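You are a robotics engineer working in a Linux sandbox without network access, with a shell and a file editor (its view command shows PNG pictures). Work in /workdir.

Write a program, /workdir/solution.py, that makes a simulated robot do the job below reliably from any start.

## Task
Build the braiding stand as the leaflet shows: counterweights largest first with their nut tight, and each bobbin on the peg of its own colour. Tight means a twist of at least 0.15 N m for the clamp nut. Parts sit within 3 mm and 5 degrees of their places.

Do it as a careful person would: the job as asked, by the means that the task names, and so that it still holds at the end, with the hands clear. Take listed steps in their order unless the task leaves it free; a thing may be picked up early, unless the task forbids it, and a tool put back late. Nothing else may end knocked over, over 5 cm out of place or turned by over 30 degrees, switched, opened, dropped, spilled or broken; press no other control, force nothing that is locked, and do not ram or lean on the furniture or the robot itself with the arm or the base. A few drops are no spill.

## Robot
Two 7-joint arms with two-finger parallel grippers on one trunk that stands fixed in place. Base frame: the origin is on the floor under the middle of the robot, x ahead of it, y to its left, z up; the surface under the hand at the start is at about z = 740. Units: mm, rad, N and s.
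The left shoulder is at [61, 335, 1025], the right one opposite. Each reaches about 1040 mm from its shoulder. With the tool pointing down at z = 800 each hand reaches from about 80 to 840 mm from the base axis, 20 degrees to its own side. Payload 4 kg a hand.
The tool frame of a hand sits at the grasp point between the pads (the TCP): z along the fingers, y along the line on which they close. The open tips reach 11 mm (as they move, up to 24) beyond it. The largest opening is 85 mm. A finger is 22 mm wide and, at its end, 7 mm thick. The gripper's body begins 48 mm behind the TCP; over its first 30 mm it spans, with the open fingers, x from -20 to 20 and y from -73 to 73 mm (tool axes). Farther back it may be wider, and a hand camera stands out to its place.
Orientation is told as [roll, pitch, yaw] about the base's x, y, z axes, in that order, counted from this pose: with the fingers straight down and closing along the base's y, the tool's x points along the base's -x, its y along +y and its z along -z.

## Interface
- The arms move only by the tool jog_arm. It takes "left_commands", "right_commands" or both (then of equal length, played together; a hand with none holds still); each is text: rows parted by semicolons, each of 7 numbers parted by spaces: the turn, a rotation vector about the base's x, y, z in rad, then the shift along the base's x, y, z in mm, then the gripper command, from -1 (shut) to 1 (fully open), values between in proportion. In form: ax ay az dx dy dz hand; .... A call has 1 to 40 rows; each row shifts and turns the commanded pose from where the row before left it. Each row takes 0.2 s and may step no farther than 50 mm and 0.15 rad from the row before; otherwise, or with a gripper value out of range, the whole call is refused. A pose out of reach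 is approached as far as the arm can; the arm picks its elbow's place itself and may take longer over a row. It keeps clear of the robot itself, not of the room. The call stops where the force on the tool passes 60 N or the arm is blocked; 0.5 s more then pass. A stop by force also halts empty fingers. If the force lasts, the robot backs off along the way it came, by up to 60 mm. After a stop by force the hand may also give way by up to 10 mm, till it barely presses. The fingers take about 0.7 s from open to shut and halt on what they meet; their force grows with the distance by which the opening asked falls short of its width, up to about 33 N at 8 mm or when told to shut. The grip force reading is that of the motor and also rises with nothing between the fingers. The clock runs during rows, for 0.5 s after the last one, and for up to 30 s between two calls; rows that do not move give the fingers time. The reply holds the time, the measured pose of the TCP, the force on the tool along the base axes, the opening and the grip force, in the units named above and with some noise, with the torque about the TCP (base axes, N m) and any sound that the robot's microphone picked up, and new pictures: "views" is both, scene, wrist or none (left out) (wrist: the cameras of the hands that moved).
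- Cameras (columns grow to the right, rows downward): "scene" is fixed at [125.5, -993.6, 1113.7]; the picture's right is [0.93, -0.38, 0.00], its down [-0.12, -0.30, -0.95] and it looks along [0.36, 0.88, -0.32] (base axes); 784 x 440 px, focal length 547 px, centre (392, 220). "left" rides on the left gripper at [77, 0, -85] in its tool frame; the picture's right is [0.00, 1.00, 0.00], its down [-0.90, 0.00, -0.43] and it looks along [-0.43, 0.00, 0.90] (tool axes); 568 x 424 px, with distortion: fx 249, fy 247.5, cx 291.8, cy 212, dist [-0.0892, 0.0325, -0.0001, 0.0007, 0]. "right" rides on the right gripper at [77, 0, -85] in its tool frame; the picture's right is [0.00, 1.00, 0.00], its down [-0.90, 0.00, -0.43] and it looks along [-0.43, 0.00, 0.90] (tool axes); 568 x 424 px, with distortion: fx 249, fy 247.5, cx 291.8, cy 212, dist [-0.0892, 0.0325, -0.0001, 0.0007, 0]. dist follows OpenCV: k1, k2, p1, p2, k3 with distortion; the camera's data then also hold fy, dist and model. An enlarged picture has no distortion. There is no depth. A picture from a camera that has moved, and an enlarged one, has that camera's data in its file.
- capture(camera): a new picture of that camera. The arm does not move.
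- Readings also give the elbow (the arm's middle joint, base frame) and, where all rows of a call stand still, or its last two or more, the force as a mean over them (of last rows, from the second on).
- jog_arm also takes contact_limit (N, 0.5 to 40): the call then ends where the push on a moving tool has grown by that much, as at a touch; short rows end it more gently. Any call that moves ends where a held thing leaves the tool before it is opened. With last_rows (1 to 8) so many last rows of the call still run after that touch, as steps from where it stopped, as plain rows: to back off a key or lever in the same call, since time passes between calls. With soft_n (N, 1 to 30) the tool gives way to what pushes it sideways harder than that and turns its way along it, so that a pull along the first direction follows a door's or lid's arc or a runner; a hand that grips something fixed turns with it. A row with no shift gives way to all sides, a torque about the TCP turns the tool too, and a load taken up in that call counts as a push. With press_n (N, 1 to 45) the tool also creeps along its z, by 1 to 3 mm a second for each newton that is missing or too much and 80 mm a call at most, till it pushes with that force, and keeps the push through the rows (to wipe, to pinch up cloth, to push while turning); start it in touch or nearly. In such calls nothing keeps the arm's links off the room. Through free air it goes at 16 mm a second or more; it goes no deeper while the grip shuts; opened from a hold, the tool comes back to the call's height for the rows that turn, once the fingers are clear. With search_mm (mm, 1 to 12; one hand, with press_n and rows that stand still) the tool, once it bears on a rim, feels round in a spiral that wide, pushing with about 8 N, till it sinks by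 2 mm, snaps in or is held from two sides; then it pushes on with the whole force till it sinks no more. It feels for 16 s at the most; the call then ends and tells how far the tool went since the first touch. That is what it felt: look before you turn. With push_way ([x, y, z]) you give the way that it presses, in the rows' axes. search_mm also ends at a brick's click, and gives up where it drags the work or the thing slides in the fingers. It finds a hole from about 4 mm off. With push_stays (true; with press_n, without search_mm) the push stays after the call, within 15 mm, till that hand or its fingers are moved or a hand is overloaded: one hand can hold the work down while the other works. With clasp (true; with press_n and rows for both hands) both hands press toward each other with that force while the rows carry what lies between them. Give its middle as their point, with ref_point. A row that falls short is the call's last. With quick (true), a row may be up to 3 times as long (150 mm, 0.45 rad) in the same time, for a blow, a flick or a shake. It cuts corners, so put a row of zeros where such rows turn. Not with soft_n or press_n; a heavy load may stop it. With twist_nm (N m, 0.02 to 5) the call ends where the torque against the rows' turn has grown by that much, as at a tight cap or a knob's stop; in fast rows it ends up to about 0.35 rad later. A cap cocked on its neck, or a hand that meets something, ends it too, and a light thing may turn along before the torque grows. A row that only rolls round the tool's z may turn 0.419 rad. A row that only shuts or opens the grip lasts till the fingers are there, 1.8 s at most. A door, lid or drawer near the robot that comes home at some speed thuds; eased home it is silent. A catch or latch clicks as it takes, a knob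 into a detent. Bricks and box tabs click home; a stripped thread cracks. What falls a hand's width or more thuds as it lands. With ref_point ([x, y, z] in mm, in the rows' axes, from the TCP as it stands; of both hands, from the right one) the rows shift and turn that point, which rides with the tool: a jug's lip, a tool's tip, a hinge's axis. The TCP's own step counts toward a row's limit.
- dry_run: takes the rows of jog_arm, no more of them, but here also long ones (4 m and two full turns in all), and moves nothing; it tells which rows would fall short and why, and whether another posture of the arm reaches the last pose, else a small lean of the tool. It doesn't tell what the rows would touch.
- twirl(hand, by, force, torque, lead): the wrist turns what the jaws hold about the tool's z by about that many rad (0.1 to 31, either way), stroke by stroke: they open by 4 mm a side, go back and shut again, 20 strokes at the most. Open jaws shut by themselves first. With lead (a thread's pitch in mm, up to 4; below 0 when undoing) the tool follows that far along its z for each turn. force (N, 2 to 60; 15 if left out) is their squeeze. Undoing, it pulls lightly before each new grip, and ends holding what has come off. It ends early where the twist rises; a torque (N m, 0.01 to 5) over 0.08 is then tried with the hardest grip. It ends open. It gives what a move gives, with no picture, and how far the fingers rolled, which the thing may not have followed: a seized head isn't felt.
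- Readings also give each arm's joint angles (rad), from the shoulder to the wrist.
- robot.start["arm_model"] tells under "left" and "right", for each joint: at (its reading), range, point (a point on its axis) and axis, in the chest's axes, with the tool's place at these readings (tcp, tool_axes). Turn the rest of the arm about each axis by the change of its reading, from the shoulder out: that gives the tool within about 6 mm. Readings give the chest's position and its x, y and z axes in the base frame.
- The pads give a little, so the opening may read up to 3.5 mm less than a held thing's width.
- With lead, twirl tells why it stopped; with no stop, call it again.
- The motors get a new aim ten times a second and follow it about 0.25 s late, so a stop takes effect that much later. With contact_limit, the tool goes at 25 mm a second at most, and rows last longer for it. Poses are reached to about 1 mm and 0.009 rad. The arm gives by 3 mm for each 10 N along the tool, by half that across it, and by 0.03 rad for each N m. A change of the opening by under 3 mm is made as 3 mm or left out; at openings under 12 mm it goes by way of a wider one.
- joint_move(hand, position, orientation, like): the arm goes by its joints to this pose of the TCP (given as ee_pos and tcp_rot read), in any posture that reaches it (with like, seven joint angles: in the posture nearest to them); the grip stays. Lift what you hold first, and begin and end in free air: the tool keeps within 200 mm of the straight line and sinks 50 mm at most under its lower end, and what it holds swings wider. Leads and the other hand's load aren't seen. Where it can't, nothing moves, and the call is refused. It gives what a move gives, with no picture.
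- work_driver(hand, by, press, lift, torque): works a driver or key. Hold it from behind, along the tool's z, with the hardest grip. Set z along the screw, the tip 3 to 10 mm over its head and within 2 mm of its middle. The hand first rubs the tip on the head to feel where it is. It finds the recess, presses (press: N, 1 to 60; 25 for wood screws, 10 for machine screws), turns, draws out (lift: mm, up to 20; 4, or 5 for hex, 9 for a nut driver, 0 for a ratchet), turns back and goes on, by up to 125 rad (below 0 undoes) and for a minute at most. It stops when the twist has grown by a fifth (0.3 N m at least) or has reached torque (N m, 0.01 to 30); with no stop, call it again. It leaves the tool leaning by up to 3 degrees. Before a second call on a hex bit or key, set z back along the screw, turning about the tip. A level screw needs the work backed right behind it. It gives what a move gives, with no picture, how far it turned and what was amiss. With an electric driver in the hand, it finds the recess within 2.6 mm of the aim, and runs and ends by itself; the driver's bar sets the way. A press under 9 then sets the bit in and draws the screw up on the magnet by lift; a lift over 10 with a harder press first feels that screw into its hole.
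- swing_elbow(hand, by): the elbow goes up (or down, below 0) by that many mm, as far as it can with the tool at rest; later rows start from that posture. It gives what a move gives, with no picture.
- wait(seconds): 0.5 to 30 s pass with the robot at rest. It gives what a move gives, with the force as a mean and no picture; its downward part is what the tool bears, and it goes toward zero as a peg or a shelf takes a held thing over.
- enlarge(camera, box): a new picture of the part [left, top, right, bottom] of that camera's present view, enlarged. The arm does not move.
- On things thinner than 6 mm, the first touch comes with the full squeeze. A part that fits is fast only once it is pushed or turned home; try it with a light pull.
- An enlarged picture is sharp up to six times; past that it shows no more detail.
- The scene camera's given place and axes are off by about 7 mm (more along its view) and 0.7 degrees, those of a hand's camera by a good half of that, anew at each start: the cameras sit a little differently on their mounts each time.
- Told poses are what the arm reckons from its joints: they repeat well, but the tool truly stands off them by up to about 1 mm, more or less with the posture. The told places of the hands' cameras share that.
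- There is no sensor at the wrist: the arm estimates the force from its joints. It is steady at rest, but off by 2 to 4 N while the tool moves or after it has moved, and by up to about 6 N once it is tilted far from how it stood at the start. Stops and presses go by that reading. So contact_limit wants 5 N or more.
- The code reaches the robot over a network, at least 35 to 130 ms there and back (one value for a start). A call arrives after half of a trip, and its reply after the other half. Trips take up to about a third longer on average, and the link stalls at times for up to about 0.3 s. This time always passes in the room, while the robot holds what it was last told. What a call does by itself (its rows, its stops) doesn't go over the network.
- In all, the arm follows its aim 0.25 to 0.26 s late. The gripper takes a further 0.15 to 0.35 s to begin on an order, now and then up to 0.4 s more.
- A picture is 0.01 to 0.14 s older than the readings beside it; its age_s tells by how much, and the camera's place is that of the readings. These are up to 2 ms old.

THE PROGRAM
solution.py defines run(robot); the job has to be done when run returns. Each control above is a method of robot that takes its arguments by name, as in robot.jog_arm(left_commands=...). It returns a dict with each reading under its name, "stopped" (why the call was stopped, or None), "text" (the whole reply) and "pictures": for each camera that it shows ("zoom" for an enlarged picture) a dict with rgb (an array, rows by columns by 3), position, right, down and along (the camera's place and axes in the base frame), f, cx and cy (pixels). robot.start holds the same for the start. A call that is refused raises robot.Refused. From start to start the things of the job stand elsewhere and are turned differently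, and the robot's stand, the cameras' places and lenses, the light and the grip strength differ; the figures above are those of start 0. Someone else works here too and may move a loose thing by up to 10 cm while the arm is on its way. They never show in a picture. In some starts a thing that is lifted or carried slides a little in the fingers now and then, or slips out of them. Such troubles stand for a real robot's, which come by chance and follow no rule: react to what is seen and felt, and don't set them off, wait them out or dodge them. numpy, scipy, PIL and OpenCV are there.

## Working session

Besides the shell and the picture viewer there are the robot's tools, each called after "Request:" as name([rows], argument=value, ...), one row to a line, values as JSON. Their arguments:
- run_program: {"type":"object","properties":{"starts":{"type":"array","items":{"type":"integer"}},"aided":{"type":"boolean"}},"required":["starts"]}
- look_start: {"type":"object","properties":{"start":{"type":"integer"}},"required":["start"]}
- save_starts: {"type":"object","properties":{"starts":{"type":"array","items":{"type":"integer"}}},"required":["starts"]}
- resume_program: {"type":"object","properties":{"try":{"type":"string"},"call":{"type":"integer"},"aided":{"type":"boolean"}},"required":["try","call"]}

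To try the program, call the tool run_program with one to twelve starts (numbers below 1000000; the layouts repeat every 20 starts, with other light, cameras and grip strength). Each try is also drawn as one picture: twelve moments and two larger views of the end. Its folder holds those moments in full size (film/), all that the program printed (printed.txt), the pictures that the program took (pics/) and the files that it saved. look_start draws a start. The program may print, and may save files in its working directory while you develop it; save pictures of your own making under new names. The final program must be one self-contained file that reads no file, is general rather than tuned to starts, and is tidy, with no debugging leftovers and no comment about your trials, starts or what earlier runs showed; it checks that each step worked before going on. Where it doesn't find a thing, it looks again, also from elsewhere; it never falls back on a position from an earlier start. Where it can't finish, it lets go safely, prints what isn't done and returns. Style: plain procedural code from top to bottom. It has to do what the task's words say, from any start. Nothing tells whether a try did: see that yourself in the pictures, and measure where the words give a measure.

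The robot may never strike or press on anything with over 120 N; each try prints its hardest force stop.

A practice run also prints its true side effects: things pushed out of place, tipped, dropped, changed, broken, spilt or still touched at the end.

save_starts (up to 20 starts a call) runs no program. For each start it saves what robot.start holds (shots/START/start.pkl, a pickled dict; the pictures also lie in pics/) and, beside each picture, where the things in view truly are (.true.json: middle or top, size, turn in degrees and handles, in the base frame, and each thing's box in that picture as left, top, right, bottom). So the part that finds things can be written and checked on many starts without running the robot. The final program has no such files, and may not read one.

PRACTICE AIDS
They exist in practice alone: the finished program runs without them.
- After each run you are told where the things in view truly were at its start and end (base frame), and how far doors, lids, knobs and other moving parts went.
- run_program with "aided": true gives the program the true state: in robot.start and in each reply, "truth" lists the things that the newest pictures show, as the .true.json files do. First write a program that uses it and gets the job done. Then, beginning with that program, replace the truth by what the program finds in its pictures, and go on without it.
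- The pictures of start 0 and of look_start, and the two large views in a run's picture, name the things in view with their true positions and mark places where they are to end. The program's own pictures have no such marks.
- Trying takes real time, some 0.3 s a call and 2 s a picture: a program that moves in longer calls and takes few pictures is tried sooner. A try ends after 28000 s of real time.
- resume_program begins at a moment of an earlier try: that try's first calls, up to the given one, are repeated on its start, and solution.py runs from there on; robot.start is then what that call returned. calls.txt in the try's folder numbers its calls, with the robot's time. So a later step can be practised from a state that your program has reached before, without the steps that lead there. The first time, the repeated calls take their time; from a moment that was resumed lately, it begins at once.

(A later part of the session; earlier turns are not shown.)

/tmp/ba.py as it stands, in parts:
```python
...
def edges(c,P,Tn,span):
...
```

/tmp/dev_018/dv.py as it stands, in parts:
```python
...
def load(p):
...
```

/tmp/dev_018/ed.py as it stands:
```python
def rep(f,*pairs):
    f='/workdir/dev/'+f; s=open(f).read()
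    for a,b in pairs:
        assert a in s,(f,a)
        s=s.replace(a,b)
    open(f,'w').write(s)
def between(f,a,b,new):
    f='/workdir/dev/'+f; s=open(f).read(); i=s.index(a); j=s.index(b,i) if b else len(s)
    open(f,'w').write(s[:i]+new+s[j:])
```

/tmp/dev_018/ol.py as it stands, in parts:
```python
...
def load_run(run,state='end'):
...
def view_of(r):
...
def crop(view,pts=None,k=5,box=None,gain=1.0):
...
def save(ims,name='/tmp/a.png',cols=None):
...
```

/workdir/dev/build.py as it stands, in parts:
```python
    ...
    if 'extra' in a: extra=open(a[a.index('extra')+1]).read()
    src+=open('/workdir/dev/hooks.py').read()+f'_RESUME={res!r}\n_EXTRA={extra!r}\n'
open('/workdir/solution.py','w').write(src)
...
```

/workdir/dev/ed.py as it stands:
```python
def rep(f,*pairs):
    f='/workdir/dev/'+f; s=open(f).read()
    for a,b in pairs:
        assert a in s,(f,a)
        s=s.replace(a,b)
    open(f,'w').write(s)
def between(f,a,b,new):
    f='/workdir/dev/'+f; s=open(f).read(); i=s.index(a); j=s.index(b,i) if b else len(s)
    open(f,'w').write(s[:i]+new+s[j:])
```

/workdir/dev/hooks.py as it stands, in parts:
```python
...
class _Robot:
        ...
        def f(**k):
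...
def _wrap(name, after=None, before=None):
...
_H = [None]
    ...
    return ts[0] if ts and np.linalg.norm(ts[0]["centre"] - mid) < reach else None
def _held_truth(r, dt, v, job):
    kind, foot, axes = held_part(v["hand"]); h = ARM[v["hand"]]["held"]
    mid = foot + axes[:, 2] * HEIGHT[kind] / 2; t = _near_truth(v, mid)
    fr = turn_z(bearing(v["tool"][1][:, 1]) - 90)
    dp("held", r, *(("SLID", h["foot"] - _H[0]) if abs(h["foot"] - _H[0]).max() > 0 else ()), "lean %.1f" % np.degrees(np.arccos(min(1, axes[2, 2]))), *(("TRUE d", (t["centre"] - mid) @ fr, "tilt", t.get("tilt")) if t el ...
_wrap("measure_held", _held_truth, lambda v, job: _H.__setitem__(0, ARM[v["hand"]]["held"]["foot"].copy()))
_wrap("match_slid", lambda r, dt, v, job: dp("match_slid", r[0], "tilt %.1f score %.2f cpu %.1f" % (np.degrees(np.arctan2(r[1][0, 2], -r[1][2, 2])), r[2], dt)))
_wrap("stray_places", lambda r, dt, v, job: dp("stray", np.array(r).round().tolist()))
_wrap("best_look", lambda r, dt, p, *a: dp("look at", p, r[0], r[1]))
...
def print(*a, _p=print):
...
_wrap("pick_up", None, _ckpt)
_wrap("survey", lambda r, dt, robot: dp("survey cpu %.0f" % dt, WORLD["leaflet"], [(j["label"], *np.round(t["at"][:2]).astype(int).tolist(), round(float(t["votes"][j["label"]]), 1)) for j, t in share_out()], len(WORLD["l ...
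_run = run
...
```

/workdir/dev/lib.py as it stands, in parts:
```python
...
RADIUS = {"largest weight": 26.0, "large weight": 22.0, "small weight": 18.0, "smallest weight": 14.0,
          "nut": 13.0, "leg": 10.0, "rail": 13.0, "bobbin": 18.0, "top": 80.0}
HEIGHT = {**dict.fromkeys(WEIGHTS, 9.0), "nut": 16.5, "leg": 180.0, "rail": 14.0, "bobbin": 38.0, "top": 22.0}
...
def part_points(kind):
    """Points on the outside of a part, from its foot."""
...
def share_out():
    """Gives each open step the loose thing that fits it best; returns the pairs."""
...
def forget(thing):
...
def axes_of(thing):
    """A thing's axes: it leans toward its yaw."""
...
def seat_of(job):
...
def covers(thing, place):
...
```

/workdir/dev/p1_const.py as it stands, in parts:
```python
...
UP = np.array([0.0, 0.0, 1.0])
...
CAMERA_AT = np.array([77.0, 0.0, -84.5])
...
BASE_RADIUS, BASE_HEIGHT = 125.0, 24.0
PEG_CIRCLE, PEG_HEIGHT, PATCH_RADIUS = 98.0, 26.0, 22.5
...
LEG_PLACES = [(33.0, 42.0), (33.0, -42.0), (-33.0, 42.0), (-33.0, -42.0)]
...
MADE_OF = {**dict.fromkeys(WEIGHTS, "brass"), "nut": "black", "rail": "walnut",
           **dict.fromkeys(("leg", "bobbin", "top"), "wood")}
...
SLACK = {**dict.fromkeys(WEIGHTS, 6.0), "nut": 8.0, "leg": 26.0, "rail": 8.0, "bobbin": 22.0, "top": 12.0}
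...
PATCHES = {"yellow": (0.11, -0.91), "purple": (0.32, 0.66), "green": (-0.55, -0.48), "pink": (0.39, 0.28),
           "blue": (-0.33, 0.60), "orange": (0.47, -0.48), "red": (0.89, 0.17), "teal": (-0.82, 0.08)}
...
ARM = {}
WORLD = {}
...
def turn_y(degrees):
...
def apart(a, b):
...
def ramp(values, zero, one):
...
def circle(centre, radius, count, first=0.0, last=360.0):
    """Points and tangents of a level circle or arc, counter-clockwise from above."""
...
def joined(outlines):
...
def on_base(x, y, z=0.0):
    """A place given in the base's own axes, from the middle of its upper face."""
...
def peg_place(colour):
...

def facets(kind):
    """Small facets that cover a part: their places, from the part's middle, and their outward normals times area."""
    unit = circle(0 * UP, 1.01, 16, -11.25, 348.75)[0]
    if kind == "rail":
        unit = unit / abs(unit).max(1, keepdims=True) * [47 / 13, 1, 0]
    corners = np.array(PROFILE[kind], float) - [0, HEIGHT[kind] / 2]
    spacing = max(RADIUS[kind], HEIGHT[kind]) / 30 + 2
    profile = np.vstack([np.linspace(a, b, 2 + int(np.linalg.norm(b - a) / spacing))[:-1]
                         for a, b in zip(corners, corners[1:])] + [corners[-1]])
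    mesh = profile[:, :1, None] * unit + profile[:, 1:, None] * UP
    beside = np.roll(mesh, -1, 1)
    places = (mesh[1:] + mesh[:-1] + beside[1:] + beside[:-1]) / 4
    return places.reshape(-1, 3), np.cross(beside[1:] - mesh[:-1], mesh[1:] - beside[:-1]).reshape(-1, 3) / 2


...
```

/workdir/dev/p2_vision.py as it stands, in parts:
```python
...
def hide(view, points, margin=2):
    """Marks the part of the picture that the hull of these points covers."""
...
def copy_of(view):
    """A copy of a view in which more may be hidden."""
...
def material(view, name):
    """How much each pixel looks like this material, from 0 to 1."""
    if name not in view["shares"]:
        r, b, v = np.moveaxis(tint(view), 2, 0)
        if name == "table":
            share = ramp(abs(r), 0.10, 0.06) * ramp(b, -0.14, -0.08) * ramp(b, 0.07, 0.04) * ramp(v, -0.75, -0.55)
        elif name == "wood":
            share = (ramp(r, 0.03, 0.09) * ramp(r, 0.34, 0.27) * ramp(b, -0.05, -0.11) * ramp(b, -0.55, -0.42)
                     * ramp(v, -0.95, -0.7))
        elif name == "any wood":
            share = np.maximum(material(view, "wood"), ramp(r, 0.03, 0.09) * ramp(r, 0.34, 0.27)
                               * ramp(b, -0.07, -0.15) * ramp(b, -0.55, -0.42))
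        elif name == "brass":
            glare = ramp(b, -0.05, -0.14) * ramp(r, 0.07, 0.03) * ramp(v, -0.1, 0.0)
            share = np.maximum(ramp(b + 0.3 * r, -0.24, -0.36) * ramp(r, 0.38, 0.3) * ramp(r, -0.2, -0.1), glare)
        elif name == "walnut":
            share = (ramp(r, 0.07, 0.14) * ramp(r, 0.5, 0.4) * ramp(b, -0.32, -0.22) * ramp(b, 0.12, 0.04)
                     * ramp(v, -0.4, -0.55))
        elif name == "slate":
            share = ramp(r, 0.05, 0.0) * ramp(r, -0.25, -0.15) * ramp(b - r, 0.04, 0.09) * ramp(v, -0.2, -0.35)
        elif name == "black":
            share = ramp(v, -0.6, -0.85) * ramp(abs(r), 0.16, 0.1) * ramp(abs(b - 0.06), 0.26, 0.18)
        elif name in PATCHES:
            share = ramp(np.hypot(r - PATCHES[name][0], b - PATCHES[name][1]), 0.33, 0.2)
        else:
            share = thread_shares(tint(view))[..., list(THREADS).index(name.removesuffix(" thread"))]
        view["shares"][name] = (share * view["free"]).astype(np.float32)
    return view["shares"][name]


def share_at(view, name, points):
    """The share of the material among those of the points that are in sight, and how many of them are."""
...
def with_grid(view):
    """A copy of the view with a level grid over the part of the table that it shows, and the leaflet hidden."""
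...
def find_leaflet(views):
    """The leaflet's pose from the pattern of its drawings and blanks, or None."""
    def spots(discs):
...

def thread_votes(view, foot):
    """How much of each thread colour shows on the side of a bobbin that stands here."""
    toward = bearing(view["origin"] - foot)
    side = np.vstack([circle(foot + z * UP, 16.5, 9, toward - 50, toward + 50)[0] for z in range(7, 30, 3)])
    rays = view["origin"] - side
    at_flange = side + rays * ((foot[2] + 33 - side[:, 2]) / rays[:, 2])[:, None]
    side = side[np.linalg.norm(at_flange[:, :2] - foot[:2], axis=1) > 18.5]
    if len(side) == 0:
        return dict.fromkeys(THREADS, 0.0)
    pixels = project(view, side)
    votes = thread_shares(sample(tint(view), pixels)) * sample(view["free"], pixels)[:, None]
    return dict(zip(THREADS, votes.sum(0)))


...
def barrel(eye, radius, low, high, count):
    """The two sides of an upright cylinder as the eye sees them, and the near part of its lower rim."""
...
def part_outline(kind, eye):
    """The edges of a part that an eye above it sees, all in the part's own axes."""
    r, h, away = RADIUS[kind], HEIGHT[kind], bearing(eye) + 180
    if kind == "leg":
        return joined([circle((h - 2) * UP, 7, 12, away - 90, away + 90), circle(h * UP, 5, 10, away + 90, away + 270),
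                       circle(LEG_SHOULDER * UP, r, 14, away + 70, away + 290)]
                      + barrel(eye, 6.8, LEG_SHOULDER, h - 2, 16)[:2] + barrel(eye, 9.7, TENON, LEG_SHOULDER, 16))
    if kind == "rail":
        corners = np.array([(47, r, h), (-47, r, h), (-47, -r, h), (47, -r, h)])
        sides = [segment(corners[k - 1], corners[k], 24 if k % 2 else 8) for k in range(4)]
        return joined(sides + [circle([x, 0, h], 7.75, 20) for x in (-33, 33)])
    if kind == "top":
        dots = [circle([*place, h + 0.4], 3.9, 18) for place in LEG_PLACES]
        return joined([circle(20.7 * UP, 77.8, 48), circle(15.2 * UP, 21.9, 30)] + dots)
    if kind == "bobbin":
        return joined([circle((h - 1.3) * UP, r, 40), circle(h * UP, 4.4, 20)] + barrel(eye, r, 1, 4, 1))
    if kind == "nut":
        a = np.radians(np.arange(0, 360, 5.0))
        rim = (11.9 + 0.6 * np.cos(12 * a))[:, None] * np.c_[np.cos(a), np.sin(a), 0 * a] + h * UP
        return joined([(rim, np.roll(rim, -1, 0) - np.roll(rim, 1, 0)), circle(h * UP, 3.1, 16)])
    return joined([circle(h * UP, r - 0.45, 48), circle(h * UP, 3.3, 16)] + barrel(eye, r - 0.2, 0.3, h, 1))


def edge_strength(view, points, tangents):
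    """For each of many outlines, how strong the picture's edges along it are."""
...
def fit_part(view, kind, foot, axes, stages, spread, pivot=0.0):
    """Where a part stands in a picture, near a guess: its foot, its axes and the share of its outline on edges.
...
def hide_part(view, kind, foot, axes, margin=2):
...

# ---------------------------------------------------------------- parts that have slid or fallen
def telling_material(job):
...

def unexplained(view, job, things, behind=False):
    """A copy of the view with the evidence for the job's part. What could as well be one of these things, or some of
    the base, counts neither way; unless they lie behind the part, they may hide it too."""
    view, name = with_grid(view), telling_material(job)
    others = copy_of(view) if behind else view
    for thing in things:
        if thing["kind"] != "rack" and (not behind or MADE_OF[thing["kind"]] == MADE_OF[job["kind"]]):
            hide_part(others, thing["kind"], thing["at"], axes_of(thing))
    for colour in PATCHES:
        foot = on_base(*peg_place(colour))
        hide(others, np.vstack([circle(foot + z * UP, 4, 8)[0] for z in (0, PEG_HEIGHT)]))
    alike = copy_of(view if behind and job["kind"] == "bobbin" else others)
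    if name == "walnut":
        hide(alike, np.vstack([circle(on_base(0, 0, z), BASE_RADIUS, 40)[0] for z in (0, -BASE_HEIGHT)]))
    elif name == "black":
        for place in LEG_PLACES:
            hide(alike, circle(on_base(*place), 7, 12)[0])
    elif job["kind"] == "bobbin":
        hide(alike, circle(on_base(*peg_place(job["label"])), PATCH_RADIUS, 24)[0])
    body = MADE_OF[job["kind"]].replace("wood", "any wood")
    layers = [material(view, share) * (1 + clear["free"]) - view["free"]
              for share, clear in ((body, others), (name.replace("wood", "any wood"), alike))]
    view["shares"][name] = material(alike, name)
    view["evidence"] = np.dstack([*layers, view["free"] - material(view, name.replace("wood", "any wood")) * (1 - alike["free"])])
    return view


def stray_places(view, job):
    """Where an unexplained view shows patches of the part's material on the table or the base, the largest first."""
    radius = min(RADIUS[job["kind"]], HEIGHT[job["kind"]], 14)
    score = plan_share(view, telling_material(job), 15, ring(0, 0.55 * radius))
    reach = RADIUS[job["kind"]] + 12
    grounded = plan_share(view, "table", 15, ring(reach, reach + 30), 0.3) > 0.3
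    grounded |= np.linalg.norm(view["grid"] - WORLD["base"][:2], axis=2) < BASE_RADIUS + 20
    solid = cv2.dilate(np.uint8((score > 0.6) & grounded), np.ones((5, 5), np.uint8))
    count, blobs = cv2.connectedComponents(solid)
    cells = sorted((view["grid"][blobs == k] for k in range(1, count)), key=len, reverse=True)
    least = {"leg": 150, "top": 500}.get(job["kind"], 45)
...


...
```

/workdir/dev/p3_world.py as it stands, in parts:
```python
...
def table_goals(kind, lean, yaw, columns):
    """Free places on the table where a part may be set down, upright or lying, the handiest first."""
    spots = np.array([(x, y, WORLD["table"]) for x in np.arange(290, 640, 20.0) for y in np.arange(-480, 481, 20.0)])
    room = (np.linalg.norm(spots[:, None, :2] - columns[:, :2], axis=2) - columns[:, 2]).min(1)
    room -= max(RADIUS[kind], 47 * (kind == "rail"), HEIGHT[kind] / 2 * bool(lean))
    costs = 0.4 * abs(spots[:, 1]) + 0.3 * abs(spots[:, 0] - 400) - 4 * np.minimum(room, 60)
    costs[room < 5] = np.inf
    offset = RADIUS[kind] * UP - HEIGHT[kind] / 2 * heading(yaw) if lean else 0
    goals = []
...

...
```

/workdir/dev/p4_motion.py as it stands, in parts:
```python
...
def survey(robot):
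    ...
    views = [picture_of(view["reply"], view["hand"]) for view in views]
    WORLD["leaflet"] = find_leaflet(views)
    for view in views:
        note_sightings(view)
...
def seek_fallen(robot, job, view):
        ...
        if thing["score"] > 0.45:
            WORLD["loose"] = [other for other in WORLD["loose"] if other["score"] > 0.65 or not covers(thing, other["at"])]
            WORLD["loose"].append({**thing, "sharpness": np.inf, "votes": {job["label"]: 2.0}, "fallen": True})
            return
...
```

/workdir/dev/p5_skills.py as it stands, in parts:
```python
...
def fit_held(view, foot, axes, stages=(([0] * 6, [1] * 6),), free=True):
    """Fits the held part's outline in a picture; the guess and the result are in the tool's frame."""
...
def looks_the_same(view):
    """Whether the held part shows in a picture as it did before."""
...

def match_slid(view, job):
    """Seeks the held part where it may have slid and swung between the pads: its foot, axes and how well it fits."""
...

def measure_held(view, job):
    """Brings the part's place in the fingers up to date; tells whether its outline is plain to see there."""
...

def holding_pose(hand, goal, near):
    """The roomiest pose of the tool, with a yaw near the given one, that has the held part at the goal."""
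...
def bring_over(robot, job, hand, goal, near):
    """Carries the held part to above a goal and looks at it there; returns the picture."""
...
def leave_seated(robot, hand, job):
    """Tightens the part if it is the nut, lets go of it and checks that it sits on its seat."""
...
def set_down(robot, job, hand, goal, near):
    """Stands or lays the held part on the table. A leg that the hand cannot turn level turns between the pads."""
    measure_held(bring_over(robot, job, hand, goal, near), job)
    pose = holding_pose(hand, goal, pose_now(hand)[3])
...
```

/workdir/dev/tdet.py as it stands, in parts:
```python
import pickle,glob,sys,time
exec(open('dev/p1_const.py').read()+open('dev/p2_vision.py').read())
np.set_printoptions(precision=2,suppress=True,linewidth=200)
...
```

```bash
cd /workdir; cat > /tmp/e.py <<'E'
exec(open('/workdir/dev/ed.py').read())
between('p2_vision.py','def unexplained(','def stray_places(','''def unexplained(view, job, things):
    """A copy of the view without what could be taken for the job's part: these things, and some of the base."""
    view, name = with_grid(view), telling_material(job)
    for thing in things:
        if thing["kind"] != "rack":
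            hide_part(view, thing["kind"], thing["at"], axes_of(thing))
    for colour in PATCHES:
        foot = on_base(*peg_place(colour))
        hide(view, np.vstack([circle(foot + z * UP, 4, 8)[0] for z in (0, PEG_HEIGHT)]))
    alike = copy_of(view)
    if name == "walnut":
        hide(alike, np.vstack([circle(on_base(0, 0, z), BASE_RADIUS, 40)[0] for z in (0, -BASE_HEIGHT)]))
    elif name == "black":
        for place in LEG_PLACES:
            hide(alike, circle(on_base(*place), 7, 12)[0])
    elif job["kind"] == "bobbin":
        hide(alike, circle(on_base(*peg_place(job["label"])), PATCH_RADIUS, 24)[0])
    body, telling = material(view, MADE_OF[job["kind"]]), material(alike, name)
    doubt = material(view, name) - telling
    view["shares"][name] = telling
    view["evidence"] = np.dstack([2 * body - view["free"], 2 * telling + doubt - view["free"], view["free"] - doubt])
    return view


''')
rep('p2_vision.py',('''        elif name == "any wood":
            share = np.maximum(material(view, "wood"), ramp(r, 0.03, 0.09) * ramp(r, 0.34, 0.27)
                               * ramp(b, -0.07, -0.15) * ramp(b, -0.55, -0.42))
''',''),
('''        return joined([circle((h - 1.3) * UP, r, 40), circle(h * UP, 4.4, 20)] + barrel(eye, r, 1, 4, 1))''',
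'''        rims = [barrel(eye, r, level, h, 1)[2] for level in (1, 32.5)]
        return joined([circle((h - 1.3) * UP, r, 40), circle(h * UP, 4.4, 20)] + rims + barrel(eye, 17.3, 8.2, 30, 5))'''),
('parts that have slid or fallen','parts that have fallen'))
between('p5_skills.py','def match_slid(','def holding_pose(','''def slid_pose(view, swings):
    """Of all places to which the held part may have slid, with one of these swings, the one that lies best on edges."""
    held, (position, tool) = ARM[view["hand"]]["held"], view["tool"]
    pivot = held["foot"] + held["height"] * held["axes"][:, 2]
    sight = (pivot - CAMERA_AT) * [1, 0, 1] / np.linalg.norm((pivot - CAMERA_AT)[::2])
    shifts = np.array([across * np.cross(sight, [0, 1, 0]) + along * sight
                       for across in np.arange(-36, 36, 0.8) for along in np.arange(-36, 36, 3)])
    drop, ahead = -shifts @ tool[2], shifts @ np.cross(tool[2], [0, 1, 0])
    shifts, options = shifts[(drop > -8) & (drop < SLACK[held["kind"]] + 8) & (abs(ahead) < 14)], []
    for swing in swings:
        axes = turn_y(swing) @ held["axes"]
        feet = pivot + shifts - held["height"] * axes[:, 2]
        points, tangents = part_outline(held["kind"], (CAMERA_AT - feet.mean(0)) @ axes)
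        merits = edge_strength(view, position + (feet[:, None] + points @ axes.T) @ tool.T, tangents @ axes.T @ tool.T)
        options.append((merits.max(), feet[merits.argmax()], axes))
    return max(options, key=lambda option: option[0])[1:]


def measure_held(view):
    """Brings the part's place in the fingers up to date; tells whether its outline is plain to see there."""
    if looks_the_same(view):
        return True
    held = ARM[view["hand"]]["held"]
    scale = 0.2 if held["kind"] == "leg" else 1.0
    stages = [([0.5, 0, 1, 0, 1.5 * scale, 0], [0.5] * 4 + [0.5 * scale] * 2)]
    options = [(fit_held(view, held["foot"], held["axes"], stages), 0.05)]
    for swings in np.arange(-48, 49, 3).reshape(-1, 3):
        options.append((fit_held(view, *slid_pose(view, swings * scale), stages), -0.003 * abs(swings[1])))
    fit, _ = max(options, key=lambda option: option[0][2] + option[1])
    if fit[2] > 0.45:
        held.update(foot=fit[0], axes=fit[1], looks=fit if fit[2] > 0.6 else None)
    return fit[2] > 0.6


''')
rep('p5_skills.py',('measure_held(view, job)','measure_held(view)'),('measure_held(bring_over(robot, job, hand, goal, near), job)','measure_held(bring_over(robot, job, hand, goal, near))'))
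rep('hooks.py',('def _held_truth(r, dt, v, job):','def _held_truth(r, dt, v):'),('lambda v, job: _H.__set','lambda v: _H.__set'))
between('hooks.py','_wrap("match_slid"','_wrap("stray_places"','')
rep('p4_motion.py',('''            WORLD["loose"] = [other for other in WORLD["loose"] if other["score"] > 0.65 or not covers(thing, other["at"])]
''','''            for other in WORLD["loose"]:
                if other["score"] < 0.65 and covers(thing, other["at"]):
                    forget(other)
'''))
rep('p1_const.py',('\n\n\n\n\ndef facets','\n\n\ndef facets'))
E
python3 /tmp/e.py; python3 dev/build.py; cat > /tmp/t6.py <<'E'
exec(open('/workdir/dev/ol.py').read())
import re
# is_seated: true after-pictures and false ones (next job)
for d in sorted(glob.glob('/workdir/runs/018_start*'))[int(sys.argv[1])::2]:
    run=d.split('/')[-1]; states=sorted(int(f[-7:-4]) for f in glob.glob(d+'/state_[0-9]*.pkl'))
    out=[]
    for st in states[1:]:
        L=load_run(run,'%03d'%st)
        if st not in L or not WORLD['built']: continue
        v=view_of(L[st]); 
        def sc(job):
            seat=seat_of(job); stages = [([1.5, 1.5, 0, 0, 0, 15 * (job["kind"] == "nut")], [0.75] * 5 + [3])]
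            foot,_,e=fit_part(v, job["kind"], seat["at"], axes_of(seat), stages,[2, 2, 0.03, 0.5, 0.5, 3]); return '%.2f/%.1f'%(e,apart(foot,seat['at']))
        out.append('%s %s (%s)'%(WORLD['built'][-1]['name'][:5],sc(WORLD['built'][-1]),sc(WORLD['jobs'][0])))
    print(run[4:],' | '.join(out),flush=True)
E
(python3 /tmp/t6.py 1 > /tmp/o1.txt &); python3 /tmp/t6.py 0; sleep 5; cat /tmp/o1.txt
```

```text
built 1947 lines
start41 large 0.89/0.5 (0.30/2.8) | large 0.87/0.6 (0.42/2.9) | small 0.89/0.7 (0.32/3.4) | small 0.89/0.3 (0.28/2.4) | small 0.00/2.1 (0.00/2.1) | nut 0.90/0.5 (0.27/2.6) | leg 1 0.82/0.4 (0.25/3.3) | leg 2 0.91/0.4 (0.30/3.4) | leg 3 0.86/0.5 (0.15/2.3) | leg 4 0.84/0.6 (0.37/2.8) | rail  0.66/1.4 (0.32/0.1) | rail  0.64/0.5 (0.22/2.6) | purpl 0.93/0.7 (0.15/2.6) | yello 0.87/0.5 (0.10/1.9) | teal  0.94/0.2 (0.09/3.4) | red b 0.78/0.6 (0.10/1.4) | orang 0.89/0.2 (0.26/1.9) | blue  0.93/0.3 (0.16/1.8) | pink  0.82/0.7 (0.20/2.4) | green 0.94/0.1 (0.00/2.1) | green 0.00/2.1 (0.00/2.1)
start43 large 0.87/0.6 (0.38/3.8) | large 0.62/1.1 (0.82/0.3)
start47 large 0.85/0.5 (0.33/1.9) | large 0.86/0.6 (0.24/2.4) | small 0.84/0.6 (0.23/2.3) | small 0.87/0.3 (0.26/2.2) | small 0.00/2.1 (0.00/2.1) | nut 0.85/0.4 (0.15/2.2) | leg 1 0.94/0.2 (0.16/2.3) | leg 2 0.91/0.7 (0.00/2.3) | leg 3 0.78/0.3 (0.04/2.8) | leg 4 0.89/0.9 (0.33/0.3) | rail  0.52/0.4 (0.25/1.0) | rail  0.65/0.5 (0.27/1.6) | purpl 0.91/0.8 (0.26/2.4) | yello 0.90/0.1 (0.29/2.7) | teal  0.80/0.1 (0.13/3.1) | red b 0.94/0.4 (0.13/2.6) | red b 0.00/2.1 (0.00/2.1) | red b 0.47/2.1 (0.36/1.5) | red b 0.43/1.9 (0.41/3.3)
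start49 large 0.88/0.5 (0.37/3.9) | large 0.77/0.4 (0.40/3.3) | small 0.81/0.2 (0.44/1.1) | small 0.84/0.4 (0.36/2.2) | nut 0.85/0.6 (0.09/3.0) | leg 1 0.77/0.4 (0.14/2.5) | leg 2 0.86/0.3 (0.00/2.0) | leg 3 0.83/0.3 (0.13/3.5) | leg 4 0.71/0.3 (0.34/3.0) | rail  0.57/0.9 (0.29/1.1) | rail  0.66/0.9 (0.26/3.4) | purpl 0.95/0.2 (0.25/1.6) | yello 0.87/0.3 (0.23/2.4) | teal  0.85/0.1 (0.28/3.0) | red b 0.89/0.5 (0.23/1.5) | orang 0.89/0.5 (0.16/2.5) | blue  0.86/0.8 (0.50/1.8) | pink  0.84/0.3 (0.17/1.1) | green 0.95/0.1 (0.00/2.1)
start51 large 0.89/0.4 (0.28/1.9) | large 0.82/0.1 (0.37/1.7) | small 0.86/0.5 (0.24/0.8) | small 0.85/0.6 (0.27/1.8) | nut 0.88/0.3 (0.22/3.5) | leg 1 0.86/0.7 (0.10/3.7) | leg 2 0.94/0.8 (0.30/3.1) | leg 3 0.84/0.5 (0.08/3.6) | leg 4 0.95/0.5 (0.25/2.2) | rail  0.55/0.4 (0.19/1.8) | rail  0.71/1.2 (0.22/1.7) | purpl 0.92/0.2 (0.16/2.5) | yello 0.87/0.6 (0.07/0.5) | teal  0.89/0.3 (0.17/3.7) | teal  0.00/2.1 (0.00/2.1) | teal  0.00/2.1 (0.00/2.1) | red b 0.93/3.3 (0.15/1.6) | red b 0.00/2.1 (0.00/2.1) | red b 0.00/2.1 (0.00/2.1) | red b 0.00/2.1 (0.00/2.1)
start53 large 0.81/0.2 (0.24/1.5) | large 0.90/0.4 (0.39/3.3) | small 0.93/0.8 (0.34/1.5) | small 0.75/0.4 (0.18/2.6) | nut 0.86/0.7 (0.12/1.9) | leg 1 0.88/0.1 (0.17/2.5) | leg 2 0.87/0.6 (0.10/3.0) | leg 3 0.79/0.0 (0.05/2.1) | leg 4 0.84/0.5 (0.24/1.8) | rail  0.48/0.4 (0.22/1.1) | rail  0.52/0.6 (0.24/1.8) | purpl 0.91/0.1 (0.15/3.0) | yello 0.88/0.1 (0.11/0.5) | teal  0.91/0.2 (0.14/1.8) | red b 0.89/0.0 (0.13/0.6) | orang 0.86/0.2 (0.10/2.7) | blue  0.85/0.1 (0.16/0.7) | pink  0.89/0.2 (0.17/2.1) | green 0.92/0.1 (0.00/2.1)
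start42 large 0.86/0.5 (0.37/0.8) | large 0.79/0.7 (0.34/1.4) | small 0.75/0.3 (0.47/0.9) | small 0.85/0.4 (0.30/2.2) | nut 0.83/0.1 (0.12/1.7) | leg 1 0.89/0.1 (0.17/3.3) | leg 2 0.84/1.0 (0.12/1.9) | leg 3 0.84/0.5 (0.24/3.7) | leg 3 0.00/2.1 (0.07/2.1) | leg 3 0.00/2.1 (0.08/2.7)
start46 large 0.86/0.7 (0.44/3.9) | large 0.87/0.3 (0.36/1.9) | small 0.76/0.6 (0.38/1.7) | small 0.77/0.8 (0.33/1.5) | nut 0.81/0.5 (0.17/1.9) | leg 1 0.83/0.9 (0.21/3.5) | leg 2 0.91/0.4 (0.28/3.8) | leg 3 0.83/0.6 (0.20/3.9) | leg 4 0.89/0.6 (0.33/2.4) | rail  0.56/0.5 (0.32/1.2) | rail  0.62/0.3 (0.25/1.8) | rail  0.00/2.1 (0.00/2.1) | purpl 0.93/0.1 (0.21/2.7) | yello 0.91/0.4 (0.32/1.6) | yello 0.00/2.1 (0.00/2.1) | teal  0.89/0.7 (0.13/2.7) | red b 0.92/0.6 (0.18/1.9) | orang 0.85/0.3 (0.21/2.5) | blue  0.93/0.4 (0.01/2.4) | pink  0.80/0.1 (0.24/2.4) | green 0.93/0.5 (0.00/2.1)
start48 large 0.87/0.3 (0.30/1.6) | large 0.86/0.7 (0.33/2.3) | small 0.86/0.4 (0.34/1.1) | small 0.72/0.6 (0.25/2.4) | nut 0.82/1.0 (0.15/1.4) | leg 1 0.82/0.9 (0.17/2.8) | leg 2 0.94/0.3 (0.15/3.8) | leg 3 0.84/0.7 (0.15/3.4) | leg 4 0.95/0.6 (0.26/0.3) | rail  0.48/0.4 (0.20/1.7) | rail  0.64/0.2 (0.20/1.5) | purpl 0.89/0.4 (0.21/2.2) | yello 0.87/0.6 (0.25/2.1) | teal  0.86/0.6 (0.13/3.3) | red b 0.92/0.4 (0.11/2.1) | orang 0.90/0.2 (0.12/2.4) | blue  0.86/0.4 (0.46/1.2) | pink  0.81/0.5 (0.20/1.1) | pink  0.91/0.7 (0.15/2.1) | green 0.96/0.4 (0.00/2.1)
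start50 large 0.85/0.8 (0.46/3.5) | large 0.74/0.6 (0.35/2.2) | small 0.87/0.8 (0.27/0.6) | small 0.89/0.4 (0.24/0.3) | nut 0.76/0.2 (0.10/3.5) | nut 0.90/1.7 (0.00/1.7) | nut 0.89/1.8 (0.36/1.4)
start52 large 0.87/0.5 (0.36/4.3) | large 0.87/0.8 (0.34/3.4) | small 0.89/0.2 (0.29/1.3) | small 0.81/0.4 (0.30/0.6) | nut 0.83/0.3 (0.13/2.4) | leg 1 0.87/0.7 (0.09/1.5) | leg 2 0.88/0.6 (0.24/3.9) | leg 3 0.83/0.5 (0.13/3.7) | leg 4 0.87/0.6 (0.37/2.1) | rail  0.55/0.3 (0.20/2.1) | rail  0.59/0.4 (0.24/1.5) | purpl 0.95/0.5 (0.23/2.4) | yello 0.92/0.1 (0.33/1.6) | teal  0.93/0.4 (0.17/2.9) | teal  0.00/2.1 (0.00/2.1) | teal  0.00/2.1 (0.00/2.1) | teal  0.00/2.1 (0.00/2.1)
start56 large 0.79/0.6 (0.39/1.2) | large 0.00/2.1 (0.00/2.1) | large 0.00/2.1 (0.00/2.1)
```

```bash
cd /workdir; cat > /tmp/e.py <<'E'
exec(open('/workdir/dev/ed.py').read())
between('p5_skills.py','def is_seated(','def leave_seated(','''def seat_score(view, job, height=0.0):
    """How much of the part's outline a picture shows on its seat, or this much above it."""
    seat, view = seat_of(job), copy_of(view)
    for part in WORLD["built"]:
        points = on_base(*part["seat"]) + part_points(part["kind"]) @ axes_of(seat).T
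        points = points[points[:, 2] > seat["at"][2] + HEIGHT[job["kind"]] - 1]
        if len(points):
            hide(view, points, 0)
    stages = [([1.5, 1.5, 0, 0, 0, 15 * (job["kind"] == "nut")], [0.75] * 5 + [3])]
    foot, _, on_edge = fit_part(view, job["kind"], seat["at"] + height * UP, axes_of(seat), stages,
                                [2, 2, 0.03, 0.5, 0.5, 3])
    return on_edge * (apart(foot, seat["at"]) < 2.5)


def is_seated(view, job, height=0.0):
    return seat_score(view, job, height) > (0.45 if job["kind"] == "rail" else 0.58)


''')
E
python3 /tmp/e.py; python3 dev/build.py; cat > /tmp/t6.py <<'E'
exec(open('/workdir/dev/ol.py').read())
import re
ims=[]
for d in sorted(glob.glob('/workdir/runs/018_start*')):
    run=d.split('/')[-1]; states=sorted(int(f[-7:-4]) for f in glob.glob(d+'/state_[0-9]*.pkl'))
    out=[]
    for st in states[1:]:
        w,a=pickle.load(open(f'{d}/state_{st:03d}.pkl','rb'))
        if not w['built'] or w['built'][-1]['kind'] not in('rail',): continue
        L=load_run(run,'%03d'%st)
        if st not in L: continue
        v=view_of(L[st]); job=WORLD['built'].pop(); s1=seat_score(v,job); WORLD['built'].append(job)
        out.append('%s %.2f (%.2f)'%(job['name'],s1,seat_score(v,WORLD['jobs'][0])))
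        s=seat_of(job); ims.append(crop(v,s['at']+part_outline('rail',np.array([0,0,100.]))[0]@axes_of(s).T,k=2))
    print(run[4:],' | '.join(out),flush=True)
save(ims[:12],cols=4)
E
python3 /tmp/t6.py
```

```text
built 1956 lines
start41 rail 1 0.78 (0.31) | rail 2 0.81 (0.00)
start42 
start43 
start46 rail 1 0.74 (0.32) | rail 2 0.85 (0.16) | rail 2 0.00 (0.00)
start47 rail 1 0.53 (0.25) | rail 2 0.77 (0.25)
start48 rail 1 0.67 (0.26) | rail 2 0.86 (0.13)
start49 rail 1 0.62 (0.33) | rail 2 0.79 (0.00)
start50 
start51 rail 1 0.73 (0.20) | rail 2 0.83 (0.15)
start52 rail 1 0.60 (0.00) | rail 2 0.76 (0.20)
start53 rail 1 0.54 (0.23) | rail 2 0.80 (0.17)
start56 
```

View /tmp/a.png

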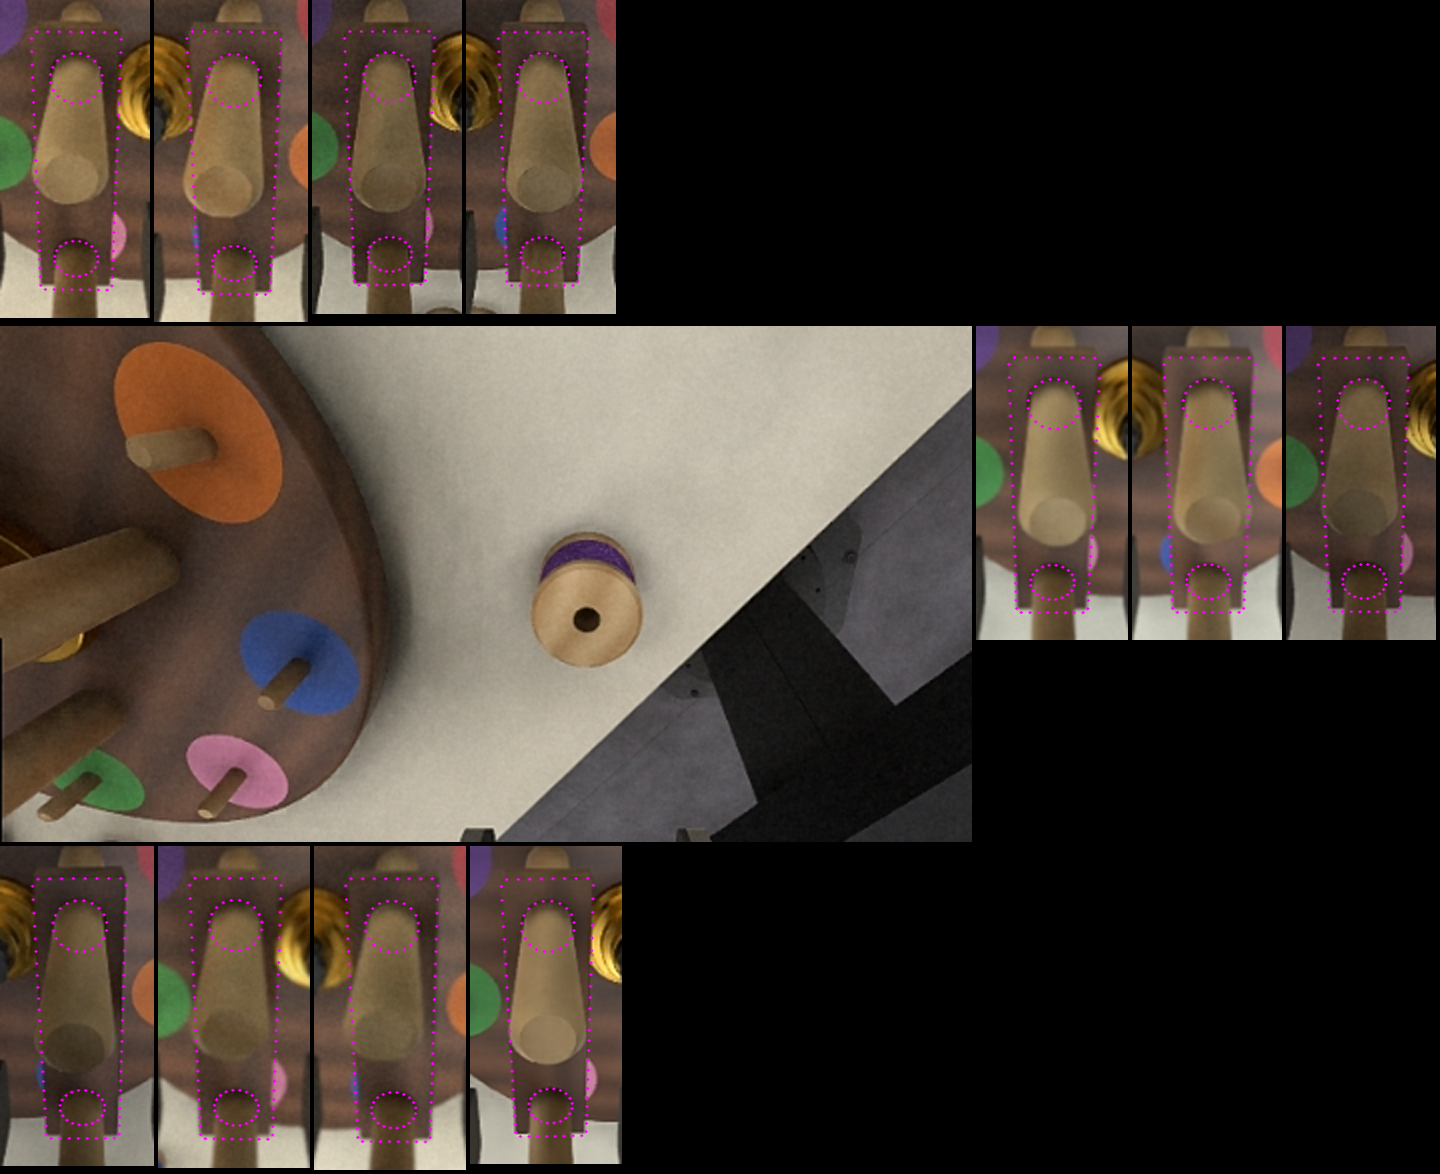

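```bash
cd /workdir; cat > /tmp/t7.py <<'E'
exec(open('/workdir/dev/ol.py').read())
import json
for d in sorted(glob.glob('/workdir/runs/018_start*')):
    run=d.split('/')[-1]; states=sorted(int(f[-7:-4]) for f in glob.glob(d+'/state_[0-9]*.pkl'))
    L=load_run(run,'%03d'%states[0]); vs=[view_of(L[n]) for n in sorted(L) if n<states[0]]
    xs=np.arange(100,1000,4.); out=[]
    for y in (-450,-250,0,250,450):
        pts=np.array([[(x,y+dy,740) for dy in range(-60,61,10)] for x in xs]); tot=np.zeros(len(xs)); seen=np.zeros(len(xs))
        for v in vs:
            s,n=share_at(v,'table',pts); ok=((pts[:,0]-v['origin'])@v['axes'][:,2]>100)&(np.linalg.norm(pts[:,0]-v['origin'],axis=1)<700); tot+=s*n*ok; seen+=n*ok
        sh=tot/np.maximum(seen,1e-3); i=np.argmax(sh>0.4); out.append('%d%s'%(xs[i],'' if seen[i-1]>0.3 else '?'))
    ys=np.arange(-1000,1000,4.); pts=np.array([[(x,y,740) for x in range(400,600,10)] for y in ys]); tot=np.zeros(len(ys)); seen=np.zeros(len(ys))
    for v in vs:
        s,n=share_at(v,'table',pts); ok=((pts[:,0]-v['origin'])@v['axes'][:,2]>100)&(np.linalg.norm(pts[:,0]-v['origin'],axis=1)<700); tot+=s*n*ok; seen+=n*ok
    sh=tot/np.maximum(seen,1e-3); k=np.where(sh>0.4)[0]
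    at=np.array([t['at'] for _,t in share_out()])
    print(run,out,'y',ys[k[0]],seen[k[0]-1]>0.3,ys[k[-1]],seen[k[-1]+1]>0.3,'base',WORLD['base'][:2].round(),'parts',at.min(0)[:2].round(),at.max(0)[:2].round())
E
python3 /tmp/t7.py
```

```text
018_start41 ['216', '216', '216', '216', '216'] y -712.0 True 644.0 True base [479. -31.] parts [ 260. -511.] [569. 482.]
018_start42 ['368', '368', '368', '368', '368'] y -764.0 True 592.0 True base [581. -93.] parts [ 414. -554.] [750. 342.]
018_start43 ['316', '316', '316', '320', '316'] y -764.0 True 592.0 True base [523. -96.] parts [ 322. -546.] [738. 342.]
018_start46 ['316', '316', '316', '316', '316'] y -612.0 True 744.0 True base [533.  70.] parts [ 338. -384.] [718. 584.]
018_start47 ['268', '268', '268', '268', '268'] y -760.0 True 592.0 True base [496. -86.] parts [ 308. -542.] [630. 410.]
018_start48 ['316', '316', '316', '316', '316'] y -764.0 True 592.0 True base [540. -85.] parts [ 368. -524.] [738. 408.]
018_start49 ['268', '268', '268', '268', '268'] y -564.0 True 792.0 True base [507.  82.] parts [ 318. -334.] [641. 596.]
018_start50 ['416', '416', '416', '416', '416'] y -712.0 True 644.0 True base [679. -16.] parts [ 442. -534.] [736. 454.]
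018_start51 ['216', '216', '216', '216', '216'] y -712.0 True 644.0 True base [479. -57.] parts [ 254. -537.] [670. 438.]
018_start52 ['216', '216', '216', '216', '216'] y -712.0 True 644.0 True base [438. -40.] parts [ 254. -509.] [584. 490.]
018_start53 ['316', '316', '316', '316', '316'] y -612.0 True 744.0 True base [546.  52.] parts [ 348. -367.] [776. 566.]
018_start56 ['368', '368', '368', '368', '364'] y -612.0 True 744.0 True base [615.  85.] parts [ 388. -342.] [768. 550.]
```

```bash
cd /workdir; cat > /tmp/e.py <<'E'
exec(open('/workdir/dev/ed.py').read())
rep('p5_skills.py',('''def seat_score(view, job, height=0.0):
    """How much of the part's outline a picture shows on its seat, or this much above it."""''','''def is_seated(view, job, height=0.0):
    """Whether a picture shows the part on its seat, or this much above it."""'''),
('''    return on_edge * (apart(foot, seat["at"]) < 2.5)


def is_seated(view, job, height=0.0):
    return seat_score(view, job, height) > (0.45 if job["kind"] == "rail" else 0.58)
''','''    return on_edge > (0.42 if job["kind"] == "rail" else 0.58) and apart(foot, seat["at"]) < 2.5
'''))
rep('p2_vision.py',('''def thread_votes(''','''def find_table_edge(views):
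    """How far ahead of the robot the table begins."""
    xs = np.arange(100, WORLD["base"][0], 5.0)
    strips = np.array([[(x, y, WORLD["table"]) for y in range(-400, 401, 20)] for x in xs])
    shares, seen = np.moveaxis([share_at(view, "table", strips) for view in views], 1, 0)
    return min([*xs[(shares * seen).sum(0) > 0.4 * seen.sum(0) + 0.01], WORLD["base"][0] - BASE_RADIUS])


def thread_votes('''))
rep('p4_motion.py',('''    WORLD["leaflet"] = find_leaflet(views)
''','''    WORLD.update(leaflet=find_leaflet(views), edge=find_table_edge(views))
'''))
rep('p3_world.py',('''    spots = np.array([(x, y, WORLD["table"]) for x in np.arange(290, 640, 20.0) for y in np.arange(-480, 481, 20.0)])
    room = (np.linalg.norm(spots[:, None, :2] - columns[:, :2], axis=2) - columns[:, 2]).min(1)
    room -= max(RADIUS[kind], 47 * (kind == "rail"), HEIGHT[kind] / 2 * bool(lean))
''','''    spots = np.array([(WORLD["edge"] + x, y, WORLD["table"]) for x in range(40, 340, 20) for y in range(-480, 481, 20)])
    room = (np.linalg.norm(spots[:, None, :2] - columns[:, :2], axis=2) - columns[:, 2]).min(1)
    room = np.minimum(room, spots[:, 0] - WORLD["edge"] - 15)
    room -= max(RADIUS[kind], 47 * (kind == "rail"), HEIGHT[kind] / 2 * bool(lean))
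'''))
rep('hooks.py',('dt, WORLD["leaflet"], [','dt, WORLD["leaflet"], "edge", WORLD["edge"], ['))
E
python3 /tmp/e.py; python3 dev/build.py; cat > /tmp/t7.py <<'E'
exec(open('/workdir/dev/ol.py').read())
for d in sorted(glob.glob('/workdir/runs/018_start*')):
    run=d.split('/')[-1]; states=sorted(int(f[-7:-4]) for f in glob.glob(d+'/state_[0-9]*.pkl'))
    L=load_run(run,'%03d'%states[0]); vs=[view_of(L[n]) for n in sorted(L) if n<states[0]]
    print(find_table_edge(vs),end=' ')
E
python3 /tmp/t7.py; cat /tmp/tp1.txt | cut -c1-300 | grep -v "^2"; pkill -f tplan
```

```text
built 1961 lines
220.0 365.0 320.0 320.0 270.0 320.0 270.0 420.0 215.0 220.0 320.0 365.0      small we r t-14 c20|smallest r t-4 c10|purple b l t-14 c25|yellow b l t-14 c22|teal bob l t-8 c23|red bobb r t-14 c29|orange b l t-14 c31|blue bob r t4 c22|pink bob l t-4 c16|green bo l t-14 c25 65s
     smallest r t-14 c20|nut r t-8 c16 RELAY|rail 2 r t-4 c26|purple b l t-14 c26|yellow b l t-8 c19|teal bob l t-14 c25|red bobb r t-14 c35|orange b l t-14 c27|blue bob l t-14 c33|pink bob l t-8 c23|green bo l t-14 c27 69s
     leg 1 r t4 c17|leg 2 r t4 c15|leg 3 r t4 c17|leg 4 r t4 c16|purple b l t-14 c22|yellow b l t4 c45|red bobb r t-14 c37|orange b r t-14 c28|blue bob r t4 c16|pink bob l t-4 c17|green bo l t-14 c26 49s
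     large we r t-4 c15|purple b l t-14 c24|yellow b l t-8 c21|teal bob r t14 c45|red bobb r t-14 c31|orange b r t-14 c27|blue bob l t4 c17|green bo l t-14 c24 91s
     smallest r t-4 c14|purple b l t0 c12 RELAY|purple b r t-14 c27|yellow b l t0 c12 RELAY|yellow b r t4 c17|teal bob l t-4 c20|red bobb l t-14 c26|orange b l t-14 c30|blue bob l t-4 c16|pink bob l t4 c15|green bo l t-14 c24 138s
     largest  r t-14 c20|small we r t-4 c15|purple b l t-14 c26|yellow b r t26 c56|teal bob l t-4 c19|red bobb l t-14 c25|orange b r t-14 c28|blue bob l t-14 c20|pink bob l t4 c15|green bo l t-14 c24 98s
```

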